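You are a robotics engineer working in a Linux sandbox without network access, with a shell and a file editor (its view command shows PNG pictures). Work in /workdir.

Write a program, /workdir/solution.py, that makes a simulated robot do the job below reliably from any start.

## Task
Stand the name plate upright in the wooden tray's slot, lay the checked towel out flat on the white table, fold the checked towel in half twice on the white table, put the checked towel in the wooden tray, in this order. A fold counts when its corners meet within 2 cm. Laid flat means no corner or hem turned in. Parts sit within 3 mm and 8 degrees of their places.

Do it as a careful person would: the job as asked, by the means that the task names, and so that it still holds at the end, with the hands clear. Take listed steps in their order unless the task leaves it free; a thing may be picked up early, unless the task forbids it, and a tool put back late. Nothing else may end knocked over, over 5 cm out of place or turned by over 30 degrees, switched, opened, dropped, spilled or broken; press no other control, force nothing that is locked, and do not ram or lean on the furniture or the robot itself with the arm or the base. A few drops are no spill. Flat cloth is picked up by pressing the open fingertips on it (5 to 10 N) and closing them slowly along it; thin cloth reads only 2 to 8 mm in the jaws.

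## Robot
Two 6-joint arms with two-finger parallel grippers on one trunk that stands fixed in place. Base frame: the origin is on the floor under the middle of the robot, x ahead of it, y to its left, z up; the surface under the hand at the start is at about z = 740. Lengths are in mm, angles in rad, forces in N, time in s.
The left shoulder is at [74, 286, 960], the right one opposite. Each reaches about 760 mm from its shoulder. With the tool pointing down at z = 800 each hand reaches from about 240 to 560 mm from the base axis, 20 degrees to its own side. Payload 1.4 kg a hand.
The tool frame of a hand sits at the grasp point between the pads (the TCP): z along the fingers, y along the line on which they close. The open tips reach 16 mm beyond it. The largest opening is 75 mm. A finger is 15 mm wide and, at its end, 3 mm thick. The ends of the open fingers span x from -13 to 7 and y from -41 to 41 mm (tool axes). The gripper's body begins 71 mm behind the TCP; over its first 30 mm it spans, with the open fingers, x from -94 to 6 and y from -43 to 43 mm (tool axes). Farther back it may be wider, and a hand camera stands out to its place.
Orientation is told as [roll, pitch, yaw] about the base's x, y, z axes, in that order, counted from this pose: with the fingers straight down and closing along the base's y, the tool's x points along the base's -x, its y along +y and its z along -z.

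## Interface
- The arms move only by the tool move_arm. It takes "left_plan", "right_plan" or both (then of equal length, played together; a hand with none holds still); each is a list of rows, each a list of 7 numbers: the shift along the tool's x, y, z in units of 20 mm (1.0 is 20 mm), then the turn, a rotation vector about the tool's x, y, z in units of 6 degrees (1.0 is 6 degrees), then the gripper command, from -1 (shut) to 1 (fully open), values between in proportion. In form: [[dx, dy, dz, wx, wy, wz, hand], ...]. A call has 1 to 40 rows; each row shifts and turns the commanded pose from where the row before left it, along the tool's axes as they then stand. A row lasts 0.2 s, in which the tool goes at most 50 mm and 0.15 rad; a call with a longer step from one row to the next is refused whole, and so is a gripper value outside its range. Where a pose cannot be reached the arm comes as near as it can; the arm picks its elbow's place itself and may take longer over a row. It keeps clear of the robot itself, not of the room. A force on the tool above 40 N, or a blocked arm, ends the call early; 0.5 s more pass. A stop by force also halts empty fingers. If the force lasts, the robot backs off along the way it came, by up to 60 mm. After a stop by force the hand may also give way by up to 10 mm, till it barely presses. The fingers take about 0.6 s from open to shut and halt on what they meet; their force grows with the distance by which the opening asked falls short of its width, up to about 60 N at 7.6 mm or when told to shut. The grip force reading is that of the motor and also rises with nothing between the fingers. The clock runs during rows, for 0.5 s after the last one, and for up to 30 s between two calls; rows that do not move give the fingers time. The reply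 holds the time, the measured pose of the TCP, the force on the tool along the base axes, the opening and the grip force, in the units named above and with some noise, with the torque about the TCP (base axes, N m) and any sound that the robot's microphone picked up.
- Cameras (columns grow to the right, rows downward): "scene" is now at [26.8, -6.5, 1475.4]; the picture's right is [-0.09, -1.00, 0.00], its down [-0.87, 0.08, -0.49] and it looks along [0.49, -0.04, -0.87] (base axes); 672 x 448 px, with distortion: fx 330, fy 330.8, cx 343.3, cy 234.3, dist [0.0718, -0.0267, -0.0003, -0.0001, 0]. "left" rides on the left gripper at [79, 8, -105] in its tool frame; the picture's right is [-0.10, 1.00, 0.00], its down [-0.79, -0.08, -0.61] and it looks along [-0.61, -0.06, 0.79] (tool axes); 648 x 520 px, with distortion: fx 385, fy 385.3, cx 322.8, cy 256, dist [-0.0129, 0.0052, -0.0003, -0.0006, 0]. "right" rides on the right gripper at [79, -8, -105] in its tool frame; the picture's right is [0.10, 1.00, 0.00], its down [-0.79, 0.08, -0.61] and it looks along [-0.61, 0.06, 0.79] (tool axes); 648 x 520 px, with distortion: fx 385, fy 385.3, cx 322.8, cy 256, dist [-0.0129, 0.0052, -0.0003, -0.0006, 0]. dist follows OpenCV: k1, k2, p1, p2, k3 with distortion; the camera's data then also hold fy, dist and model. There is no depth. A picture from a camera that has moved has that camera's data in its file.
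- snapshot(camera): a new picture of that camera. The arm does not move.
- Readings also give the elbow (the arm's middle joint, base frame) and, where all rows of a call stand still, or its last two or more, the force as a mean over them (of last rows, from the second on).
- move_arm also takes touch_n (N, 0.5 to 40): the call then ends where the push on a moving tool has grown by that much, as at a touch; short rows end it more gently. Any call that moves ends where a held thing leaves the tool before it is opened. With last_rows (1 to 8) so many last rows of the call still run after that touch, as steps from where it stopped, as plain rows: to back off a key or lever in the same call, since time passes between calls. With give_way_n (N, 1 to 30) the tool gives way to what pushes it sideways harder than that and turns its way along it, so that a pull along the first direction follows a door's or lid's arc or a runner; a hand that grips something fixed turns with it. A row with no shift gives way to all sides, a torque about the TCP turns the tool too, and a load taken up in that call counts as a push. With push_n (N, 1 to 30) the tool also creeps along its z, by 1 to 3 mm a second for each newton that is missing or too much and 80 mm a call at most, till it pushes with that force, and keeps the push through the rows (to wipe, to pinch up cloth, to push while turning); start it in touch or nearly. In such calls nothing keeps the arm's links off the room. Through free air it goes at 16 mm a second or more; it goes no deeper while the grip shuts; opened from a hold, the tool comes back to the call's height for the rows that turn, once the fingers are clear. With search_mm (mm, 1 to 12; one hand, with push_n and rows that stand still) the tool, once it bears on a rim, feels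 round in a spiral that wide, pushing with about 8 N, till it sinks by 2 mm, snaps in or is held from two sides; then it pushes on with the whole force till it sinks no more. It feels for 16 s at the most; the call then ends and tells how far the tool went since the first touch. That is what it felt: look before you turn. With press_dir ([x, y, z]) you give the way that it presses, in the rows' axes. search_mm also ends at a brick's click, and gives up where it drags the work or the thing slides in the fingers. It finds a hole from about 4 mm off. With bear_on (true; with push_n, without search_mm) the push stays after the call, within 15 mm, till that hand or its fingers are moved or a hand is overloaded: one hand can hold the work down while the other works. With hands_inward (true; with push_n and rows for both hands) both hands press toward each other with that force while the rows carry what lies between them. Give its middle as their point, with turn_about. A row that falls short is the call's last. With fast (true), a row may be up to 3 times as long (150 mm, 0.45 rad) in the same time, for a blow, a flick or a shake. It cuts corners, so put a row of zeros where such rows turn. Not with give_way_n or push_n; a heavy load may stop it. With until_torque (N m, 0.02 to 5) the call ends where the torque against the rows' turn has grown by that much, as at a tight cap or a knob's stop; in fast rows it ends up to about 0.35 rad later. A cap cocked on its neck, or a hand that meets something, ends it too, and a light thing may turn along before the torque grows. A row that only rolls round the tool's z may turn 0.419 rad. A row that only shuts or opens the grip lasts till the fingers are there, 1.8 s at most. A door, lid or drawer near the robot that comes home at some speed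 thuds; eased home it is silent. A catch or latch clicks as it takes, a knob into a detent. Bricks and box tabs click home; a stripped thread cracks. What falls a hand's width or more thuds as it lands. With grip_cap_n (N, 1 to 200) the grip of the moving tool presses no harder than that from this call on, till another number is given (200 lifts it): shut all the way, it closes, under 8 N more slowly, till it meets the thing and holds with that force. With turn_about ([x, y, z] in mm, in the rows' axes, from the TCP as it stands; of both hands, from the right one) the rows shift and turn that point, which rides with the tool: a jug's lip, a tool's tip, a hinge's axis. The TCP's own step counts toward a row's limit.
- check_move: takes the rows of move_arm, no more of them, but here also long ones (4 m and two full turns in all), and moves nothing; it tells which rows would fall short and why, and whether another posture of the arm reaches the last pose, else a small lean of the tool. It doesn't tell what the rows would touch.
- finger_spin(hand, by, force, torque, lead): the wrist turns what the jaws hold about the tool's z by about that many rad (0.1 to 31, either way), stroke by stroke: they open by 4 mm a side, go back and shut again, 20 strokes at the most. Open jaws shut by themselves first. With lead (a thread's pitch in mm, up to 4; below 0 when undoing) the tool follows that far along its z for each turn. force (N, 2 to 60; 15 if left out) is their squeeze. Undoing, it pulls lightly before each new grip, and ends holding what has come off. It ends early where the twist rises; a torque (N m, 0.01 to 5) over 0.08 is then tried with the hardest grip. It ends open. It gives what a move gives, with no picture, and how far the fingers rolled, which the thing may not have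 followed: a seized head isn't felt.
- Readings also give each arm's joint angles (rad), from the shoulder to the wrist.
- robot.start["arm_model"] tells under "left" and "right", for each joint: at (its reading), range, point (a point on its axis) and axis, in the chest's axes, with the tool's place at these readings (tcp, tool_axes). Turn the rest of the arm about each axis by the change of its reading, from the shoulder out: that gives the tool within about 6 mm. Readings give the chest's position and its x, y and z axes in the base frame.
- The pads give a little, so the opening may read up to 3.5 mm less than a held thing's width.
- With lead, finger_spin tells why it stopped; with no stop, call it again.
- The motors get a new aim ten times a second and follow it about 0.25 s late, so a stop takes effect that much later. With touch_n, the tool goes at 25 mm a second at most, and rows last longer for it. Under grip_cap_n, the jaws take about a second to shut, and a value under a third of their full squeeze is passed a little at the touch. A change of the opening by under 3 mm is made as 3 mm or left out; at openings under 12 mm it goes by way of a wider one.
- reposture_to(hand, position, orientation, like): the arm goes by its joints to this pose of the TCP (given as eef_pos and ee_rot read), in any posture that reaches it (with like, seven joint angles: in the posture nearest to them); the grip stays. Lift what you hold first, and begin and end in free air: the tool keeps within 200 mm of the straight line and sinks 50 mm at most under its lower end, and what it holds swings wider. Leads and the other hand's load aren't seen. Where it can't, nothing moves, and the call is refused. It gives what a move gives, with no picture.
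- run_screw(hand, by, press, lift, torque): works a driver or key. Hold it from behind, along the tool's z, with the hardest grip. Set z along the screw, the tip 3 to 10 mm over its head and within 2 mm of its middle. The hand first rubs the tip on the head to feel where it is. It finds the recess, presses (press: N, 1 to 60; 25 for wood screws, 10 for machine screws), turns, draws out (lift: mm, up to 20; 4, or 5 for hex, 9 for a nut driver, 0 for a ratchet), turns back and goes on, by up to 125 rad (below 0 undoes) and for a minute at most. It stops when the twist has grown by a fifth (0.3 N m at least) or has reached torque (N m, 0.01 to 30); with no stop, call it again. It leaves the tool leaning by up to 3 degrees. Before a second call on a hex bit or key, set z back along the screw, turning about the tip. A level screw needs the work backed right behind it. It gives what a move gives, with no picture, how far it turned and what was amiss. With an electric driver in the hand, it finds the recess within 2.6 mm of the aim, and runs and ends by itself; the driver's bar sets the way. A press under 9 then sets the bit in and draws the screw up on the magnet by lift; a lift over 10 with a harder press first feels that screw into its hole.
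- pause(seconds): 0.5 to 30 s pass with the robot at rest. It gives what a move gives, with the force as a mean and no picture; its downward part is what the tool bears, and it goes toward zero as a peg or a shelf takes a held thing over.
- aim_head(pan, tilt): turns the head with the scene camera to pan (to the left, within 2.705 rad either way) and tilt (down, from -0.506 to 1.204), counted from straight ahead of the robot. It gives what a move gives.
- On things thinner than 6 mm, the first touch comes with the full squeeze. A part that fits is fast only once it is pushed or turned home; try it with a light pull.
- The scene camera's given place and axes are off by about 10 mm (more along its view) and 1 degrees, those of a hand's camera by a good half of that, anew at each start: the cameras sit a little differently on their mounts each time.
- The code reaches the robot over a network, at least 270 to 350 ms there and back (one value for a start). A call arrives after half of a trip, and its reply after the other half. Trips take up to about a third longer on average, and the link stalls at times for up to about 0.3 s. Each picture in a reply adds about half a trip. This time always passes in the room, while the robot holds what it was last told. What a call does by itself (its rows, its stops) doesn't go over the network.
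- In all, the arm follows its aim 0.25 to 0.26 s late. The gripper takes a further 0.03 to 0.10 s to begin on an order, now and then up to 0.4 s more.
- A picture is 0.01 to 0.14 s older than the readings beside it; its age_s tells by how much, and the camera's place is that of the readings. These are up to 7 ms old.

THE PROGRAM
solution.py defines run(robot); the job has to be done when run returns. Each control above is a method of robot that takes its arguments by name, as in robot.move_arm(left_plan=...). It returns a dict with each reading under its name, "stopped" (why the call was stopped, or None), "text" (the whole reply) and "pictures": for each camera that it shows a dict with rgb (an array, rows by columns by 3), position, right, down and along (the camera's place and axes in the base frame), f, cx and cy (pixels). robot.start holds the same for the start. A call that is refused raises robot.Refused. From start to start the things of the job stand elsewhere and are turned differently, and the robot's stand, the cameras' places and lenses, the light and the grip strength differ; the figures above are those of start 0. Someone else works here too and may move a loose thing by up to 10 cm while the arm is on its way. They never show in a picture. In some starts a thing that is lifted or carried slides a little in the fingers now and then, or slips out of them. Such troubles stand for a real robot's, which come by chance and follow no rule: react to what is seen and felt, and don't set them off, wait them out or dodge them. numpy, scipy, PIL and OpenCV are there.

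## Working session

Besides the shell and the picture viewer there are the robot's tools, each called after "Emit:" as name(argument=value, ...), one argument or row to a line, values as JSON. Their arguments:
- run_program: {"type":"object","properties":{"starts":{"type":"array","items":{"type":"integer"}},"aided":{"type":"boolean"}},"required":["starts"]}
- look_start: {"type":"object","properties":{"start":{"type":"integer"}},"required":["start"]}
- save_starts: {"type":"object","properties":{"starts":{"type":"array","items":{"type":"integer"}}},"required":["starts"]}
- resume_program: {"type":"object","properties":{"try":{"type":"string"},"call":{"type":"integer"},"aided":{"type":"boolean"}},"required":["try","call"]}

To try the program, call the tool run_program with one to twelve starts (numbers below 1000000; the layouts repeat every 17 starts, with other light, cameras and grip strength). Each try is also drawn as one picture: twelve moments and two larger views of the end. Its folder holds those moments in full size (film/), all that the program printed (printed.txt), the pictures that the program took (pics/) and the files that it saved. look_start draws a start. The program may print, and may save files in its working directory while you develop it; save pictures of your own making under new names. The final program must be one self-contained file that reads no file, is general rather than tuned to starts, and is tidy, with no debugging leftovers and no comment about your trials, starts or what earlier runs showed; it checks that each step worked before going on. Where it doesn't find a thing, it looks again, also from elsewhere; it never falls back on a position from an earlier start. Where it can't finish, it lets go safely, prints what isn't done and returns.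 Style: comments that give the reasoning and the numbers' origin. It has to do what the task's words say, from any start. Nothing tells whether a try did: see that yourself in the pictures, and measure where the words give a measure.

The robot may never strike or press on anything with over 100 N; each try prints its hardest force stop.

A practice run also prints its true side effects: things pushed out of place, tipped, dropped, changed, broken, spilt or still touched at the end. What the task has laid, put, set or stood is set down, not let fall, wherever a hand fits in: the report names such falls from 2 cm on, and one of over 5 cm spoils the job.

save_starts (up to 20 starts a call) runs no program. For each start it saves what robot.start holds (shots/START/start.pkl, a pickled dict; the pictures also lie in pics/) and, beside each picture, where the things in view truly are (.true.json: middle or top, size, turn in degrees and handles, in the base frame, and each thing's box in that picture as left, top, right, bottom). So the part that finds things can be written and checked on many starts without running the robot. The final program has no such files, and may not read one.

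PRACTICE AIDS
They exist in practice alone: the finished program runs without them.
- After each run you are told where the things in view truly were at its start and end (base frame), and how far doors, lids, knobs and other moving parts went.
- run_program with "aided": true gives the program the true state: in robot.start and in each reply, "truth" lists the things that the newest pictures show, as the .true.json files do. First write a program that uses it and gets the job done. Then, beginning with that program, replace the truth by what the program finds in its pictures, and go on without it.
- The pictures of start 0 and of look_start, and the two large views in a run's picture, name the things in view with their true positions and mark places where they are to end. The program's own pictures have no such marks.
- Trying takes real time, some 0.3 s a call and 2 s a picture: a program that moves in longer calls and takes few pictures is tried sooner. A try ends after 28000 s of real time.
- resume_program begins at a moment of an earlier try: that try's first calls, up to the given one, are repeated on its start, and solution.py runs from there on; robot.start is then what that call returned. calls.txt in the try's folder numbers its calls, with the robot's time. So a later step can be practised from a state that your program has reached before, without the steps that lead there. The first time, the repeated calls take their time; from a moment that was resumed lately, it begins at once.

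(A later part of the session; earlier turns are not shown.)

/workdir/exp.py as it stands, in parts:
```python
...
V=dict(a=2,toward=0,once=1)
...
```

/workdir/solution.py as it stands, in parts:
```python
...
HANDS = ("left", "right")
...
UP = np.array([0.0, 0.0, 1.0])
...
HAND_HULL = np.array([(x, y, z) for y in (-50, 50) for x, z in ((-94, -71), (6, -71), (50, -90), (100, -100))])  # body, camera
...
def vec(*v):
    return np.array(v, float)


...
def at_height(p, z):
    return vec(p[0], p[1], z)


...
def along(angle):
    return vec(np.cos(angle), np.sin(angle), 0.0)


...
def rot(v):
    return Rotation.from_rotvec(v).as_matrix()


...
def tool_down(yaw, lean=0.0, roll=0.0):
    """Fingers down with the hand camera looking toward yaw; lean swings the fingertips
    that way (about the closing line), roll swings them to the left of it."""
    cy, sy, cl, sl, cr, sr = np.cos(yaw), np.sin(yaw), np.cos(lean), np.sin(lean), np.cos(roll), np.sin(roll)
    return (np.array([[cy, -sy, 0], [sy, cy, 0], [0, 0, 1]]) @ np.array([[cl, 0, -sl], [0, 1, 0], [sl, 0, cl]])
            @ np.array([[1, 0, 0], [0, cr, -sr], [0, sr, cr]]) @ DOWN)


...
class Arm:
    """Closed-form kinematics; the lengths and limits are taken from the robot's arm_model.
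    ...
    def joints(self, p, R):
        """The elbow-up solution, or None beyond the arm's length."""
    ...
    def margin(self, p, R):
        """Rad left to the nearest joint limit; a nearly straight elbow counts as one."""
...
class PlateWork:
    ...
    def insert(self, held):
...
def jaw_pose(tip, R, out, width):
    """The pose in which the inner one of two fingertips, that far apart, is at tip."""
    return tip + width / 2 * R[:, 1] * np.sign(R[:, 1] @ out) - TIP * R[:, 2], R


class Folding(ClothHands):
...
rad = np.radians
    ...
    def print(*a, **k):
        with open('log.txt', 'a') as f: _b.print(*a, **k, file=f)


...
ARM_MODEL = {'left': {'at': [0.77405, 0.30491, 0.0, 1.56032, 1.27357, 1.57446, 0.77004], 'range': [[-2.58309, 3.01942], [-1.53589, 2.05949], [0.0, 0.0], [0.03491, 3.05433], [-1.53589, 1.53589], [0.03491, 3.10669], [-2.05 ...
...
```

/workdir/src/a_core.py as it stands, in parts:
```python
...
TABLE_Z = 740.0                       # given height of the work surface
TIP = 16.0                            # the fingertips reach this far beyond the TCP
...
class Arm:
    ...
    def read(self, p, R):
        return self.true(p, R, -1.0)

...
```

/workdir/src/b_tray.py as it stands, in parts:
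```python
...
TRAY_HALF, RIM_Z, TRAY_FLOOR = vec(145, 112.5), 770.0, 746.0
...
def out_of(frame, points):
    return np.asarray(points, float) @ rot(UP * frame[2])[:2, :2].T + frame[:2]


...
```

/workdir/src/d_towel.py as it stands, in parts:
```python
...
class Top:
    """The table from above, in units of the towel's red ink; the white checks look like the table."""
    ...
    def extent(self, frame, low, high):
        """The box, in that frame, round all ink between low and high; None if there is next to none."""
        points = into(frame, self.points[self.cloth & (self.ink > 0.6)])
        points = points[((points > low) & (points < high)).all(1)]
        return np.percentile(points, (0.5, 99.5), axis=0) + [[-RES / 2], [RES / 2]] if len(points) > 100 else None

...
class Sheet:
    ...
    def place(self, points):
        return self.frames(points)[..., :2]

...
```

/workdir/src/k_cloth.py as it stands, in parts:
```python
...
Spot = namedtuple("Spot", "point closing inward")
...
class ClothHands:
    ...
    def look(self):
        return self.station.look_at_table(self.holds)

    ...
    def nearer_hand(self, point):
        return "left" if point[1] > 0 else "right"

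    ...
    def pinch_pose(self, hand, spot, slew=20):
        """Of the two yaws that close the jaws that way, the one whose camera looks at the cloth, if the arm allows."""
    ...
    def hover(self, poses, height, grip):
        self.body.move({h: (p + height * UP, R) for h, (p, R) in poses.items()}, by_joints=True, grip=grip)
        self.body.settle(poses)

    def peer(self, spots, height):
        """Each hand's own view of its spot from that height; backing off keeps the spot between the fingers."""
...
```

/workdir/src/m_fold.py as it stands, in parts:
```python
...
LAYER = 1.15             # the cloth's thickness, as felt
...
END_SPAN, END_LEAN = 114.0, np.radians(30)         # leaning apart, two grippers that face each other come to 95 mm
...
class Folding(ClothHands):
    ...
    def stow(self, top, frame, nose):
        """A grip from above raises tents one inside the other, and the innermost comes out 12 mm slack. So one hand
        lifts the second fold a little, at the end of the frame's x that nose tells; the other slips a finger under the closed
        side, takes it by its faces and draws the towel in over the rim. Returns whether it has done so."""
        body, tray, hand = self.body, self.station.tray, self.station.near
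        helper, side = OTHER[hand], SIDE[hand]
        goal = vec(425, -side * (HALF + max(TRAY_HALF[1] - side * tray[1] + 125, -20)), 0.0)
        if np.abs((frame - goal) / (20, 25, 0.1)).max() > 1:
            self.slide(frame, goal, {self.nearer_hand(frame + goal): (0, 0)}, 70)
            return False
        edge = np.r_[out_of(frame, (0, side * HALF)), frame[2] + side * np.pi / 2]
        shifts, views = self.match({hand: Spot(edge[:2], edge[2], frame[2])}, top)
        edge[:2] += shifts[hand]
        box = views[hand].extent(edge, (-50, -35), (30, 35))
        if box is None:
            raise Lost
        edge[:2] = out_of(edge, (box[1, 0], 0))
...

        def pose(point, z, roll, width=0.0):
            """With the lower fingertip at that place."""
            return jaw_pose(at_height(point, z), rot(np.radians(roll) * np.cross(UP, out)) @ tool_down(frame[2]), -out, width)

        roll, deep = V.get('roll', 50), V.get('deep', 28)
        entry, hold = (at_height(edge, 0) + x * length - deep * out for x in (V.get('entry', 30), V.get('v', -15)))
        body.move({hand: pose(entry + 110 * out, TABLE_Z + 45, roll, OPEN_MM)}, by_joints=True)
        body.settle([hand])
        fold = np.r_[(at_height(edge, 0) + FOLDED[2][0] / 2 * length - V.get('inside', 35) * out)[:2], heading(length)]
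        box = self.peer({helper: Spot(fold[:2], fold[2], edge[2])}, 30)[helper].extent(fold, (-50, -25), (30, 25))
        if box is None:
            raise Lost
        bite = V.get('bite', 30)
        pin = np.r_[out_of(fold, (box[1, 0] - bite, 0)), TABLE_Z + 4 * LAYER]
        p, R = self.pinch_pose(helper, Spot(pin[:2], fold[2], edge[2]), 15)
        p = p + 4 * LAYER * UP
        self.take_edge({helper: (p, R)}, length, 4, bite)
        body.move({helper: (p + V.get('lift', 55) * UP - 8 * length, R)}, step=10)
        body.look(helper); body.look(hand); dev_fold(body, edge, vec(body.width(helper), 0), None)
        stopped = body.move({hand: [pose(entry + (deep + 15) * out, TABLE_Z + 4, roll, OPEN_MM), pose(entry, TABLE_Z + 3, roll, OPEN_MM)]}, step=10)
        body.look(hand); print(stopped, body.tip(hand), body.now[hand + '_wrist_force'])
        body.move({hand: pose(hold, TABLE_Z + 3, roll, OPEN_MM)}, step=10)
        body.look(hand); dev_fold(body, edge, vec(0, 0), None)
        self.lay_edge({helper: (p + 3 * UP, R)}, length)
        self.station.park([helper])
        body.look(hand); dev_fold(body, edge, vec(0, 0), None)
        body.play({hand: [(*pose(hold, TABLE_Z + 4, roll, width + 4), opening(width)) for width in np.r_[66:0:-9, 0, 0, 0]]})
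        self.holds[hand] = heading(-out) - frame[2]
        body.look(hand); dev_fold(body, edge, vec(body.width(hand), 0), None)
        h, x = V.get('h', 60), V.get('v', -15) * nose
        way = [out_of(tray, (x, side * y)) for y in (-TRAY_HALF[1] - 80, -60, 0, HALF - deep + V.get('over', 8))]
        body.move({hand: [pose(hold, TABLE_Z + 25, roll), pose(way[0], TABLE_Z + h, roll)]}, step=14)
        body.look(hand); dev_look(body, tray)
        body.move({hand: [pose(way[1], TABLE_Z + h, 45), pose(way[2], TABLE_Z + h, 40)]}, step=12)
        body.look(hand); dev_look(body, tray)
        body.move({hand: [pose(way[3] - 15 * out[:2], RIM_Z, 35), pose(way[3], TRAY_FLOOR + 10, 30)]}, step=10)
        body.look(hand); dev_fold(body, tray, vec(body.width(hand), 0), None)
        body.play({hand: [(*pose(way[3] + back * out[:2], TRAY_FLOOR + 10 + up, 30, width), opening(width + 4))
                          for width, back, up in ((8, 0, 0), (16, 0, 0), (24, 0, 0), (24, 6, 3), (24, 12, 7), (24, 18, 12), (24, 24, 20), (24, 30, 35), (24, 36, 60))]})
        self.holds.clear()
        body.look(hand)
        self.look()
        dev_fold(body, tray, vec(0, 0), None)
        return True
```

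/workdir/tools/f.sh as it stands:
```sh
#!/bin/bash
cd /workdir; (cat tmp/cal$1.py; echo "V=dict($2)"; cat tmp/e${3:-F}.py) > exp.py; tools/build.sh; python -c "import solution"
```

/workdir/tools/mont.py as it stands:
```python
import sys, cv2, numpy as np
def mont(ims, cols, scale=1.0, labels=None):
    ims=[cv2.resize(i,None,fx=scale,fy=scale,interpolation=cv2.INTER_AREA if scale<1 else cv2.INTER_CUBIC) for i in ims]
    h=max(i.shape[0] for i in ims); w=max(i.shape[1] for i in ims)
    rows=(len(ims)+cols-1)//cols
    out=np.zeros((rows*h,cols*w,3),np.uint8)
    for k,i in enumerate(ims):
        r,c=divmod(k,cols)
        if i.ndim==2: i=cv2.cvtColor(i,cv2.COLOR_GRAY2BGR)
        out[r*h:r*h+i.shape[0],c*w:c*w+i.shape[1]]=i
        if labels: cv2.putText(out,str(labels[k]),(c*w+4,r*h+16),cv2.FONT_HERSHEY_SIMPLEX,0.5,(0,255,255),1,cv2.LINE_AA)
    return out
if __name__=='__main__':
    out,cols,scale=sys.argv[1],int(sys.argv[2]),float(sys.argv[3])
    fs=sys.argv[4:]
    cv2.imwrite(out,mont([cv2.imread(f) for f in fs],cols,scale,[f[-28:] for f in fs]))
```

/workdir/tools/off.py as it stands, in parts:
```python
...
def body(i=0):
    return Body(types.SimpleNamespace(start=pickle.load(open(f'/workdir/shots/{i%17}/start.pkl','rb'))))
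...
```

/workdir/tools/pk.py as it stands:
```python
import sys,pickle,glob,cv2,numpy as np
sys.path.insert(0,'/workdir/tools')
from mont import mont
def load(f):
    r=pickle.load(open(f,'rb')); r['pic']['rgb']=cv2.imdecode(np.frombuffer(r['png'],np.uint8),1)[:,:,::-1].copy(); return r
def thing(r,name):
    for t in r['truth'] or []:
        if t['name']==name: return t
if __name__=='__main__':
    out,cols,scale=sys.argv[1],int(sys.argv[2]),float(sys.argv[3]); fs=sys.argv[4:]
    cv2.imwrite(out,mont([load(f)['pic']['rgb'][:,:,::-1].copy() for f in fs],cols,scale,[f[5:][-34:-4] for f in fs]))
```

```bash
cd /workdir; cat > tmp/chk.py <<'E'
import sys; sys.path.insert(0,'/workdir')
from solution import *
A={h:Arm(ARM_MODEL[h],vec(0,0,960)) for h in HANDS}
out=vec(0,-1,0)
for psi,lean in ((0,25),(0,35),(-25,0),(-40,0),(-20,15),(-30,15),(-50,0),(-60,0)):
    G=tool_down(rad(psi),0,rad(50))@rot(vec(0,1,0)*rad(-lean)*np.sign(1))
    if lean: G=rot(rad(psi)*UP)@rot(rad(50)*vec(1,0,0))@tool_down(0,rad(lean))
    def pose(p,z,d,w=0): return jaw_pose(at_height(p,z),rot(np.radians(-d)*np.cross(UP,out))@G,-out,w)
    p,R=pose((410,8),743,0,0); hull=p+HAND_HULL@R.T
    print(psi,lean,R[:,2].round(2).tolist(),'hull',(hull[:,2]-740).round().tolist())
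    for x0,y0 in ((185,-308),(285,-308),(135,-158),(285,-158),(235,-358)):
        ye=max(y0+125,-20)
        m=[A['right'].margin(*pose((455,ye+28-110),785,0,75)),A['right'].margin(*pose((455,ye+28),743,0,75)),A['right'].margin(*pose((410,ye+28),743,0,0))]
        for y,z,r in ((192,800,0),(60,800,10),(0,800,15),(-58,756,25),(-94,806,25)):
            m.append(A['right'].margin(*pose((x0+252,y0-112+y),z,r)))
        print('  ',x0,y0,np.round(m,2).tolist())
E
python tmp/chk.py
```

```text
0 25 [0.42, 0.69, -0.58] hull [41.0, 14.0, 13.0, 5.0, 118.0, 90.0, 89.0, 82.0]
   185 -308 [0.9, 1.01, 0.78, 0.67, 0.74, 0.81, 0.94, 0.69]
   285 -308 [0.9, 1.01, 0.78, 0.69, 0.76, 0.6, 0.51, 0.16]
   135 -158 [0.9, 1.01, 0.78, 0.59, 0.64, 0.73, 0.76, 0.9]
   285 -158 [0.9, 1.01, 0.78, 0.88, 0.88, 0.91, 1.03, 0.9]
   235 -358 [0.9, 1.01, 0.78, 0.63, 0.74, 0.62, 0.57, 0.2]
0 35 [0.57, 0.63, -0.53] hull [45.0, 8.0, 2.0, -11.0, 122.0, 85.0, 79.0, 66.0]
   185 -308 [0.72, 0.77, 0.52, 0.67, 0.7, 0.74, 0.85, 0.84]
   285 -308 [0.72, 0.77, 0.52, 0.75, 0.75, 0.78, 0.86, 0.64]
   135 -158 [0.72, 0.77, 0.52, 0.44, 0.44, 0.52, 0.57, 0.69]
   285 -158 [0.72, 0.77, 0.52, 1.02, 0.95, 0.94, 1.04, 1.0]
   235 -358 [0.72, 0.77, 0.52, 0.66, 0.69, 0.73, 0.85, 0.63]
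-25 0 [0.32, 0.69, -0.64] hull [21.0, 21.0, 33.0, 39.0, 97.0, 97.0, 109.0, 116.0]
   185 -308 [0.87, 0.98, 0.92, 0.7, 0.82, 0.72, 0.81, 0.55]
   285 -308 [0.87, 0.98, 0.92, 0.71, 0.58, 0.33, 0.22, -1.0]
   135 -158 [0.87, 0.98, 0.92, 0.7, 0.77, 0.86, 0.88, 1.01]
   285 -158 [0.87, 0.98, 0.92, 0.85, 0.9, 0.88, 0.85, 0.71]
   235 -358 [0.87, 0.98, 0.92, 0.68, 0.59, 0.43, 0.34, -1.0]
-40 0 [0.49, 0.59, -0.64] hull [21.0, 21.0, 33.0, 39.0, 97.0, 97.0, 109.0, 116.0]
   185 -308 [0.88, 0.74, 0.71, 0.78, 0.84, 0.88, 1.0, 0.93]
   285 -308 [0.88, 0.74, 0.71, 0.82, 0.87, 0.83, 0.75, 0.51]
   135 -158 [0.88, 0.74, 0.71, 0.52, 0.54, 0.61, 0.64, 0.77]
   285 -158 [0.88, 0.74, 0.71, 0.96, 1.02, 1.04, 1.16, 1.08]
   235 -358 [0.88, 0.74, 0.71, 0.75, 0.82, 0.88, 0.8, 0.54]
-20 15 [0.5, 0.61, -0.62] hull [34.0, 18.0, 22.0, 20.0, 111.0, 94.0, 99.0, 97.0]
   185 -308 [0.86, 0.94, 0.76, 0.78, 0.81, 0.85, 0.98, 0.91]
   285 -308 [0.86, 0.94, 0.76, 0.8, 0.84, 0.82, 0.74, 0.5]
   135 -158 [0.86, 0.94, 0.76, 0.53, 0.55, 0.62, 0.65, 0.77]
   285 -158 [0.86, 0.94, 0.76, 1.02, 1.0, 1.01, 1.13, 1.07]
   235 -358 [0.86, 0.94, 0.76, 0.73, 0.8, 0.85, 0.8, 0.53]
-30 15 [0.59, 0.51, -0.62] hull [34.0, 18.0, 22.0, 20.0, 111.0, 94.0, 99.0, 97.0]
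   185 -308 [0.77, 0.8, 0.69, 0.64, 0.86, 0.88, 0.98, 0.96]
   285 -308 [0.77, 0.8, 0.69, 0.92, 0.91, 0.93, 0.99, 0.81]
   135 -158 [0.77, 0.8, 0.69, 0.44, 0.42, 0.47, 0.5, 0.61]
   285 -158 [0.77, 0.8, 0.69, 1.01, 1.09, 1.11, 1.16, 1.16]
   235 -358 [0.77, 0.8, 0.69, 0.82, 0.84, 0.87, 0.97, 0.82]
-50 0 [0.59, 0.49, -0.64] hull [21.0, 21.0, 33.0, 39.0, 97.0, 97.0, 109.0, 116.0]
   185 -308 [0.78, 0.59, 0.55, 0.63, 0.87, 0.9, 1.01, 0.98]
   285 -308 [0.78, 0.59, 0.55, 0.94, 0.93, 0.96, 1.0, 0.81]
   135 -158 [0.78, 0.59, 0.55, 0.43, 0.41, 0.47, 0.49, 0.61]
   285 -158 [0.78, 0.59, 0.55, 0.79, 1.08, 1.12, 1.15, 1.18]
   235 -358 [0.78, 0.59, 0.55, 0.85, 0.86, 0.89, 1.0, 0.83]
-60 0 [0.66, 0.38, -0.64] hull [21.0, 21.0, 33.0, 39.0, 97.0, 97.0, 109.0, 116.0]
   185 -308 [0.63, 0.45, 0.39, 0.51, 0.71, 0.84, 0.91, 1.0]
   285 -308 [0.63, 0.45, 0.39, 0.92, 1.03, 1.03, 1.12, 1.05]
   135 -158 [0.63, 0.45, 0.39, 0.38, 0.3, 0.34, 0.36, 0.46]
   285 -158 [0.63, 0.45, 0.39, 0.64, 0.95, 0.98, 1.0, 1.07]
   235 -358 [0.63, 0.45, 0.39, 0.78, 0.93, 0.94, 1.03, 1.0]
```

```bash
cd /workdir; python - <<'E'
s=open('src/m_fold.py').read()
s=s.replace('''        def pose(point, z, roll, width=0.0):
            """With the lower fingertip at that place."""
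            return jaw_pose(at_height(point, z), rot(np.radians(roll) * np.cross(UP, out)) @ tool_down(frame[2]), -out, width)

        roll, deep = V.get('roll', 50), V.get('deep', 28)
''','''        # The fingers also point 40 degrees away from the robot, or they wouldn't reach the farthest tray.
        lying = rot(side * np.radians(20) * UP) @ rot(np.radians(50) * np.cross(UP, out)) @ tool_down(frame[2], np.radians(15))

        def pose(point, z, steeper, width=0.0):
            """With the lower fingertip at that place."""
            return jaw_pose(at_height(point, z), rot(np.radians(steeper) * np.cross(out, UP)) @ lying, -out, width)

        roll, deep = 0, V.get('deep', 28)
''')
s=s.replace("pose(way[1], TABLE_Z + h, 45), pose(way[2], TABLE_Z + h, 40)","pose(way[1], TABLE_Z + h, 5), pose(way[2], TABLE_Z + h, 10)")
s=s.replace("RIM_Z, 35), pose(way[3], TRAY_FLOOR + 10, 30)","RIM_Z, 15), pose(way[3], TRAY_FLOOR + 10, 20)")
s=s.replace("TRAY_FLOOR + 10 + up, 30, width)","TRAY_FLOOR + 10 + up, 20, width)")
s=s.replace("way = [out_of(tray, (x, side * y))","way = [out_of(tray, (x - 10, side * y))")
s=s.replace("self.nearer_hand(frame + goal)","self.nearer_hand(frame + goal)")
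open('src/m_fold.py','w').write(s)
E
tools/f.sh 57_5 "a=2,toward=0,once=1"
```

```text
(no output)
```

Emit:
resume_program(
  try="124_start5",
  call=200,
  aided=true,
)

```text
start 5: the program ran to its end; ended at 493 s after 19 calls; force stops 0; side effects: none; picture: runs/134_start5/film.png
truly, at the start (base frame, mm): name plate middle [238.0, -357.0, 768.0], turned -58.0 degrees; checked towel middle [447.0, 238.0, 759.0], its own corners [[408.0, 245.0, 741.0], [339.0, 164.0, 770.0], [445.0, 144.0, 741.0], [608.0, 287.0, 741.0]], 30% lying open; white table top [480.0, -55.0, 740.0], turned -90.0 degrees; linen tray top [470.0, -420.0, 746.0], turned -90.0 degrees; wooden tray middle [461.0, -420.0, 755.0], turned -90.0 degrees
truly, at the end (base frame, mm): name plate middle [238.0, -357.0, 768.0], turned -58.0 degrees; checked towel middle [427.0, 57.0, 744.0], its own corners [[325.0, 125.0, 743.0], [323.0, 132.0, 743.0], [324.0, 134.0, 741.0], [317.0, 119.0, 743.0]], 27% lying open; white table top [480.0, -55.0, 740.0], turned -90.0 degrees; linen tray top [470.0, -420.0, 746.0], turned -90.0 degrees; wooden tray middle [461.0, -420.0, 755.0], turned -90.0 degrees
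{'a': 2, 'toward': 0, 'once': 1} #2 t453 FOLD [ 478. -164.] -1.0 [220. 161.] 20 true -107,74,2 -109,81,2 -108,82,0 -115,68,2 z [12, 0, 18, 11] 19 gaps [7, 15, 10, 2, 8, 14]
#8 t473 FOLD [434.  53.] 0.0 [224. 157.] 20 true -108,72,2 -110,79,2 -109,81,0 -116,66,2 z [12, 0, 18, 11] 19 gaps [7, 16, 10, 3, 9, 14]
#12 t480 FOLD [438. -20.] -90.0 [-2. 35.] None true -144,-112,2 -151,-114,2 -153,-113,0 -138,-120,2 z [12, 0, 18, 11] 19 gaps [7, 16, 10, 3, 9, 14]
  settle l 10 0.3
OutOfReach stow:2252 take_edge:2032 press:1478 pressed:1446 
  settle l 34 0.8
```

```bash
cd /workdir; python - <<'E'
s=open('src/m_fold.py').read()
s=s.replace("goal = vec(425, -side","goal = vec(402, -side")
s=s.replace('''        p, R = self.pinch_pose(helper, Spot(pin[:2], fold[2], edge[2]), 15)
        p = p + 4 * LAYER * UP
''','''        R = tool_down(edge[2], END_LEAN)
        p = pin + 3 * UP - TIP * R[:, 2]
''')
s=s.replace('''        box = self.peer({helper: Spot(fold[:2], fold[2], edge[2])}, 30)[helper].extent(fold, (-50, -25), (30, 25))
''','''        R = tool_down(edge[2], np.radians(20))
        self.hover({helper: (at_height(out_of(fold, (-12, 0)), TABLE_Z) - TIP * R[:, 2], R)}, 45, 1.0)
        box = Top(body.look(helper), self.station.table, tray).extent(fold, (-50, -25), (30, 25))
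''')
open('src/m_fold.py','w').write(s)
E
tools/f.sh 57_5 "a=2,toward=0,once=1"
```

```text
(no output)
```

Emit:
resume_program(
  try="124_start5",
  call=200,
  aided=true,
)

```text
start 5: the program ran to its end; ended at 546 s after 47 calls; force stops 0; side effects: none; picture: runs/135_start5/film.png
truly, at the start (base frame, mm): name plate middle [238.0, -357.0, 768.0], turned -58.0 degrees; checked towel middle [447.0, 238.0, 759.0], its own corners [[408.0, 245.0, 741.0], [339.0, 164.0, 770.0], [445.0, 144.0, 741.0], [608.0, 287.0, 741.0]], 30% lying open; white table top [480.0, -55.0, 740.0], turned -90.0 degrees; linen tray top [470.0, -420.0, 746.0], turned -90.0 degrees; wooden tray middle [461.0, -420.0, 755.0], turned -90.0 degrees
truly, at the end (base frame, mm): name plate middle [238.0, -357.0, 768.0], turned -58.0 degrees; checked towel middle [455.0, -425.0, 751.0], its own corners [[359.0, -343.0, 749.0], [367.0, -338.0, 751.0], [363.0, -333.0, 747.0], [354.0, -347.0, 748.0]], 26% lying open; white table top [480.0, -55.0, 740.0], turned -90.0 degrees; linen tray top [470.0, -420.0, 746.0], turned -90.0 degrees; wooden tray middle [461.0, -420.0, 755.0], turned -90.0 degrees
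{'a': 2, 'toward': 0, 'once': 1} #2 t453 FOLD [ 478. -164.] -1.0 [220. 161.] 20 true -107,74,2 -109,81,2 -108,82,0 -115,68,2 z [12, 0, 18, 11] 19 gaps [7, 15, 10, 2, 8, 14]
#8 t473 FOLD [409.  52.] -0.0 [220. 158.] 20 true -109,71,2 -110,79,2 -109,80,0 -116,66,2 z [13, 0, 18, 11] 18 gaps [8, 15, 8, 2, 9, 14]
#12 t480 FOLD [412. -25.] -90.0 [ 1. 35.] None true -148,-113,2 -156,-114,2 -157,-113,0 -143,-120,2 z [13, 0, 18, 11] 18 gaps [8, 15, 8, 2, 9, 14]
   miss [-5.9 -4.1  0. ]
   miss [-0.7 -2.1  0. ]
#21 edge [('l', 3.1, array([14.5, -7.2,  1.6]))]
#24 t504 FOLD [412. -25.] -90.0 [3. 0.] None true -149,-108,2 -155,-103,4 -158,-108,0 -144,-115,2 z [0, 0, 55, 52] 80 gaps [8, 15, 8, 7, 9, 16]
False [451.3  15.4 770.7] [-4.2, -6.6, 5.4]
#28 t510 FOLD [412. -25.] -90.0 [0. 0.] None true -151,-108,2 -157,-103,4 -160,-107,0 -146,-115,2 z [0, 0, 51, 43] 78 gaps [8, 16, 8, 6, 9, 16]
   laid [array([ 2.8, -8.2, 18. ])]
#33 t522 FOLD [412. -25.] -90.0 [0. 0.] None true -152,-106,2 -158,-101,4 -161,-105,0 -147,-113,2 z [0, 0, 8, 0] 37 gaps [8, 16, 8, 6, 9, 16]
#35 t525 FOLD [412. -25.] -90.0 [4. 0.] None true -155,-106,2 -161,-100,4 -164,-105,0 -150,-113,2 z [0, 0, 8, 1] 35 gaps [8, 16, 8, 7, 9, 17]
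#38 t531 FOLD [ 470. -422.] -0.0 [0. 0.] None true -120,297,2 -115,303,3 -120,305,0 -126,291,1 z [0, 50, 21, 1] 85 gaps [7, 15, 8, 6, 8, 16]
#41 t536 FOLD [ 470. -422.] -0.0 [0. 0.] None true -118,105,27 -110,109,33 -114,107,31 -123,101,20 z [20, 49, 18, 7] 85 gaps [10, 15, 9, 4, 6, 20]
#43 t539 FOLD [ 470. -422.] -0.0 [3. 0.] None true -110,78,8 -103,83,10 -106,88,6 -116,73,7 z [6, 33, 6, 7] 48 gaps [8, 18, 7, 7, 10, 16]
#47 t545 FOLD [ 470. -422.] -0.0 [0. 0.] None true -111,78,8 -103,83,10 -107,88,6 -116,74,7 z [6, 26, 6, 7] 37 gaps [9, 16, 6, 7, 10, 16]
```

```bash
cd /workdir; R=runs/135_start5; ls $R/*.pkl; python tools/pk.py tmp/a.png 4 0.72 $R/s023_left.pkl $R/s024_right.pkl $R/s026_right.pkl $R/s028_right.pkl $R/s033_right.pkl $R/s035_right.pkl $R/s037_right.pkl $R/s040_right.pkl $R/s043_right.pkl $R/s045_right.pkl $R/s041_scene.pkl $R/s047_scene.pkl
```

```text
runs/135_start5/cal.pkl
runs/135_start5/s002_scene.pkl
runs/135_start5/s008_scene.pkl
runs/135_start5/s010_right.pkl
runs/135_start5/s012_right.pkl
runs/135_start5/s015_left.pkl
runs/135_start5/s023_left.pkl
runs/135_start5/s024_right.pkl
runs/135_start5/s026_right.pkl
runs/135_start5/s028_right.pkl
runs/135_start5/s033_right.pkl
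runs/135_start5/s035_right.pkl
runs/135_start5/s037_right.pkl
runs/135_start5/s038_scene.pkl
runs/135_start5/s040_right.pkl
runs/135_start5/s041_scene.pkl
runs/135_start5/s043_right.pkl
runs/135_start5/s045_right.pkl
runs/135_start5/s047_scene.pkl
```

View /workdir/tmp/a.png

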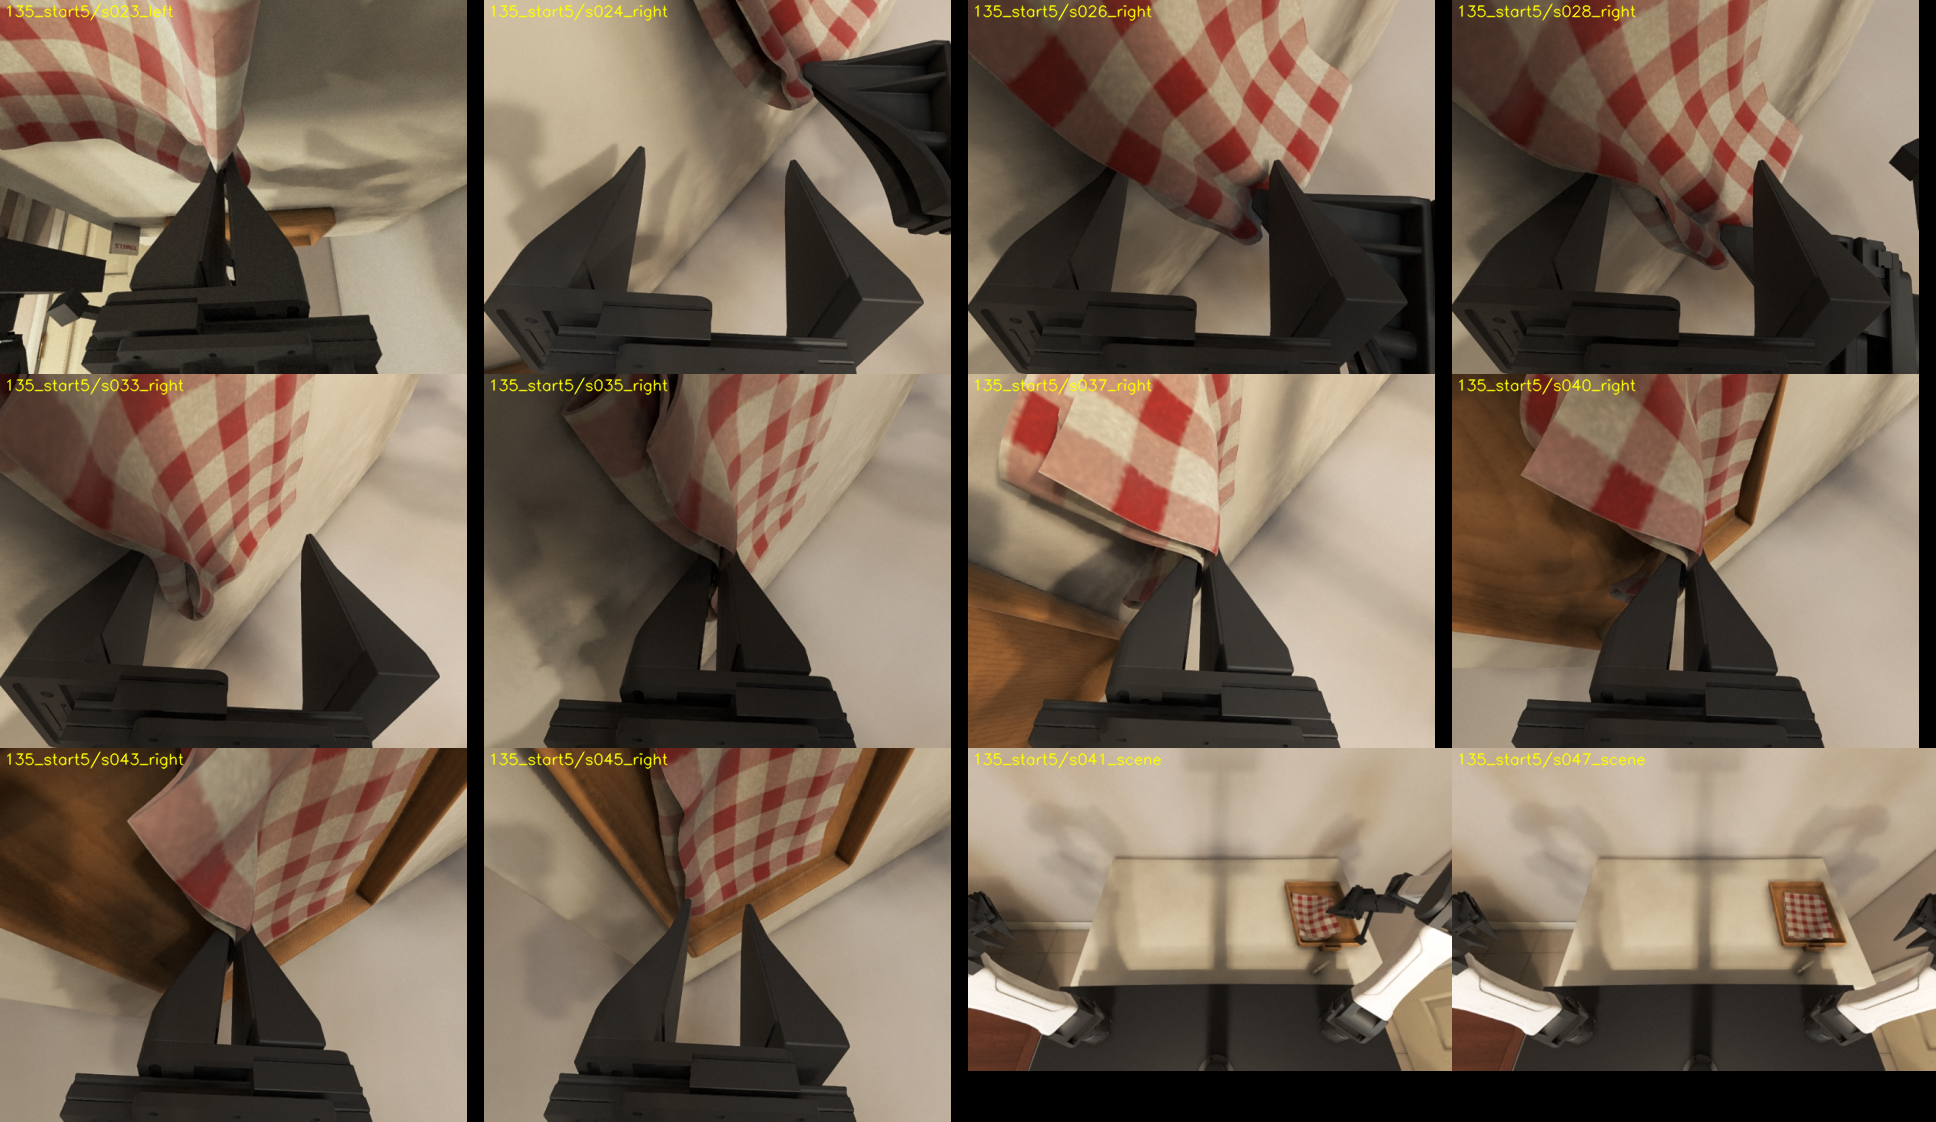

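```bash
cd /workdir; cat > tmp/chk.py <<'E'
import sys; sys.path.insert(0,'/workdir')
from solution import *
A={h:Arm(ARM_MODEL[h],vec(0,0,960)) for h in HANDS}
for x,y,hd in ((340,25,-144),(360,25,-144),(340,0,-152),(360,0,-152),(340,0,180),(370,0,180)):
  for tilt,lean,yaw in ((-45,30,0),(-50,30,0),(-50,20,12)):
    end=vec(x,y,rad(hd)); out=along(end[2]); m=[]
    R=rot(rad(yaw)*UP)@rot(rad(tilt)*along(end[2]-np.pi/2))@tool_down(end[2]-np.pi/2,rad(lean))
    for back,u,w in ((10,-25,32),(40,28,32),(40,28,0)):
        tip=np.r_[out_of(end,(-back,78-u)),743]
        p,_=jaw_pose(tip,R,-out,w); m.append(A['right'].margin(p,R))
    hull=p+HAND_HULL@R.T; wr=p-R@A['right'].tcp
    print(x,y,hd,tilt,lean,yaw,np.round(m,2).tolist(),np.degrees(A['right'].joints(p,R)).round().tolist(),(hull[:,2]-740).round().min(),hull[:,0].min().round(),wr.round())
E
python tmp/chk.py
```

```text
340 25 -144 -45 30 0 [0.33, 0.48, 0.48] [35.0, 41.0, 133.0, -38.0, -31.0, -91.0] 3.0 281.0 [ 330. -110.  870.]
340 25 -144 -50 30 0 [0.33, 0.48, 0.48] [35.0, 44.0, 136.0, -49.0, -31.0, -91.0] -3.0 278.0 [ 321. -116.  859.]
340 25 -144 -50 20 12 [0.19, 0.34, 0.33] [36.0, 42.0, 135.0, -43.0, -29.0, -99.0] 13.0 278.0 [ 322. -112.  863.]
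360 25 -144 -45 30 0 [0.3, 0.45, 0.45] [33.0, 42.0, 129.0, -35.0, -32.0, -92.0] 3.0 301.0 [ 350. -110.  870.]
360 25 -144 -50 30 0 [0.31, 0.45, 0.45] [33.0, 45.0, 132.0, -45.0, -32.0, -92.0] -3.0 298.0 [ 341. -116.  859.]
360 25 -144 -50 20 12 [0.16, 0.31, 0.3] [34.0, 43.0, 131.0, -39.0, -31.0, -101.0] 13.0 298.0 [ 342. -112.  863.]
340 0 -152 -45 30 0 [0.42, 0.56, 0.57] [34.0, 39.0, 141.0, -47.0, -26.0, -85.0] 3.0 273.0 [ 311. -132.  870.]
340 0 -152 -50 30 0 [0.42, 0.56, 0.53] [34.0, 43.0, 143.0, -58.0, -25.0, -86.0] -3.0 270.0 [ 302. -137.  859.]
340 0 -152 -50 20 12 [0.28, 0.42, 0.42] [34.0, 41.0, 142.0, -52.0, -24.0, -94.0] 13.0 270.0 [ 303. -133.  863.]
360 0 -152 -45 30 0 [0.4, 0.54, 0.54] [32.0, 40.0, 136.0, -43.0, -27.0, -87.0] 3.0 293.0 [ 331. -132.  870.]
360 0 -152 -50 30 0 [0.4, 0.54, 0.54] [32.0, 43.0, 139.0, -54.0, -27.0, -87.0] -3.0 290.0 [ 322. -137.  859.]
360 0 -152 -50 20 12 [0.26, 0.4, 0.39] [32.0, 42.0, 138.0, -48.0, -26.0, -95.0] 13.0 290.0 [ 323. -133.  863.]
340 0 180 -45 30 0 [0.27, 0.5, 0.48] [46.0, 39.0, 148.0, -59.0, 5.0, -60.0] 3.0 258.0 [ 253. -103.  870.]
340 0 180 -50 30 0 [0.18, 0.42, 0.35] [47.0, 43.0, 149.0, -68.0, 8.0, -62.0] -3.0 254.0 [ 242. -103.  859.]
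340 0 180 -50 20 12 [0.26, 0.49, 0.46] [47.0, 41.0, 148.0, -62.0, 8.0, -68.0] 13.0 251.0 [ 245. -100.  863.]
370 0 180 -45 30 0 [0.36, 0.59, 0.57] [41.0, 40.0, 143.0, -55.0, 2.0, -62.0] 3.0 288.0 [ 283. -103.  870.]
370 0 180 -50 30 0 [0.28, 0.49, 0.42] [43.0, 44.0, 144.0, -64.0, 5.0, -64.0] -3.0 284.0 [ 272. -103.  859.]
370 0 180 -50 20 12 [0.35, 0.58, 0.53] [43.0, 42.0, 143.0, -58.0, 4.0, -71.0] 13.0 281.0 [ 275. -100.  863.]
```

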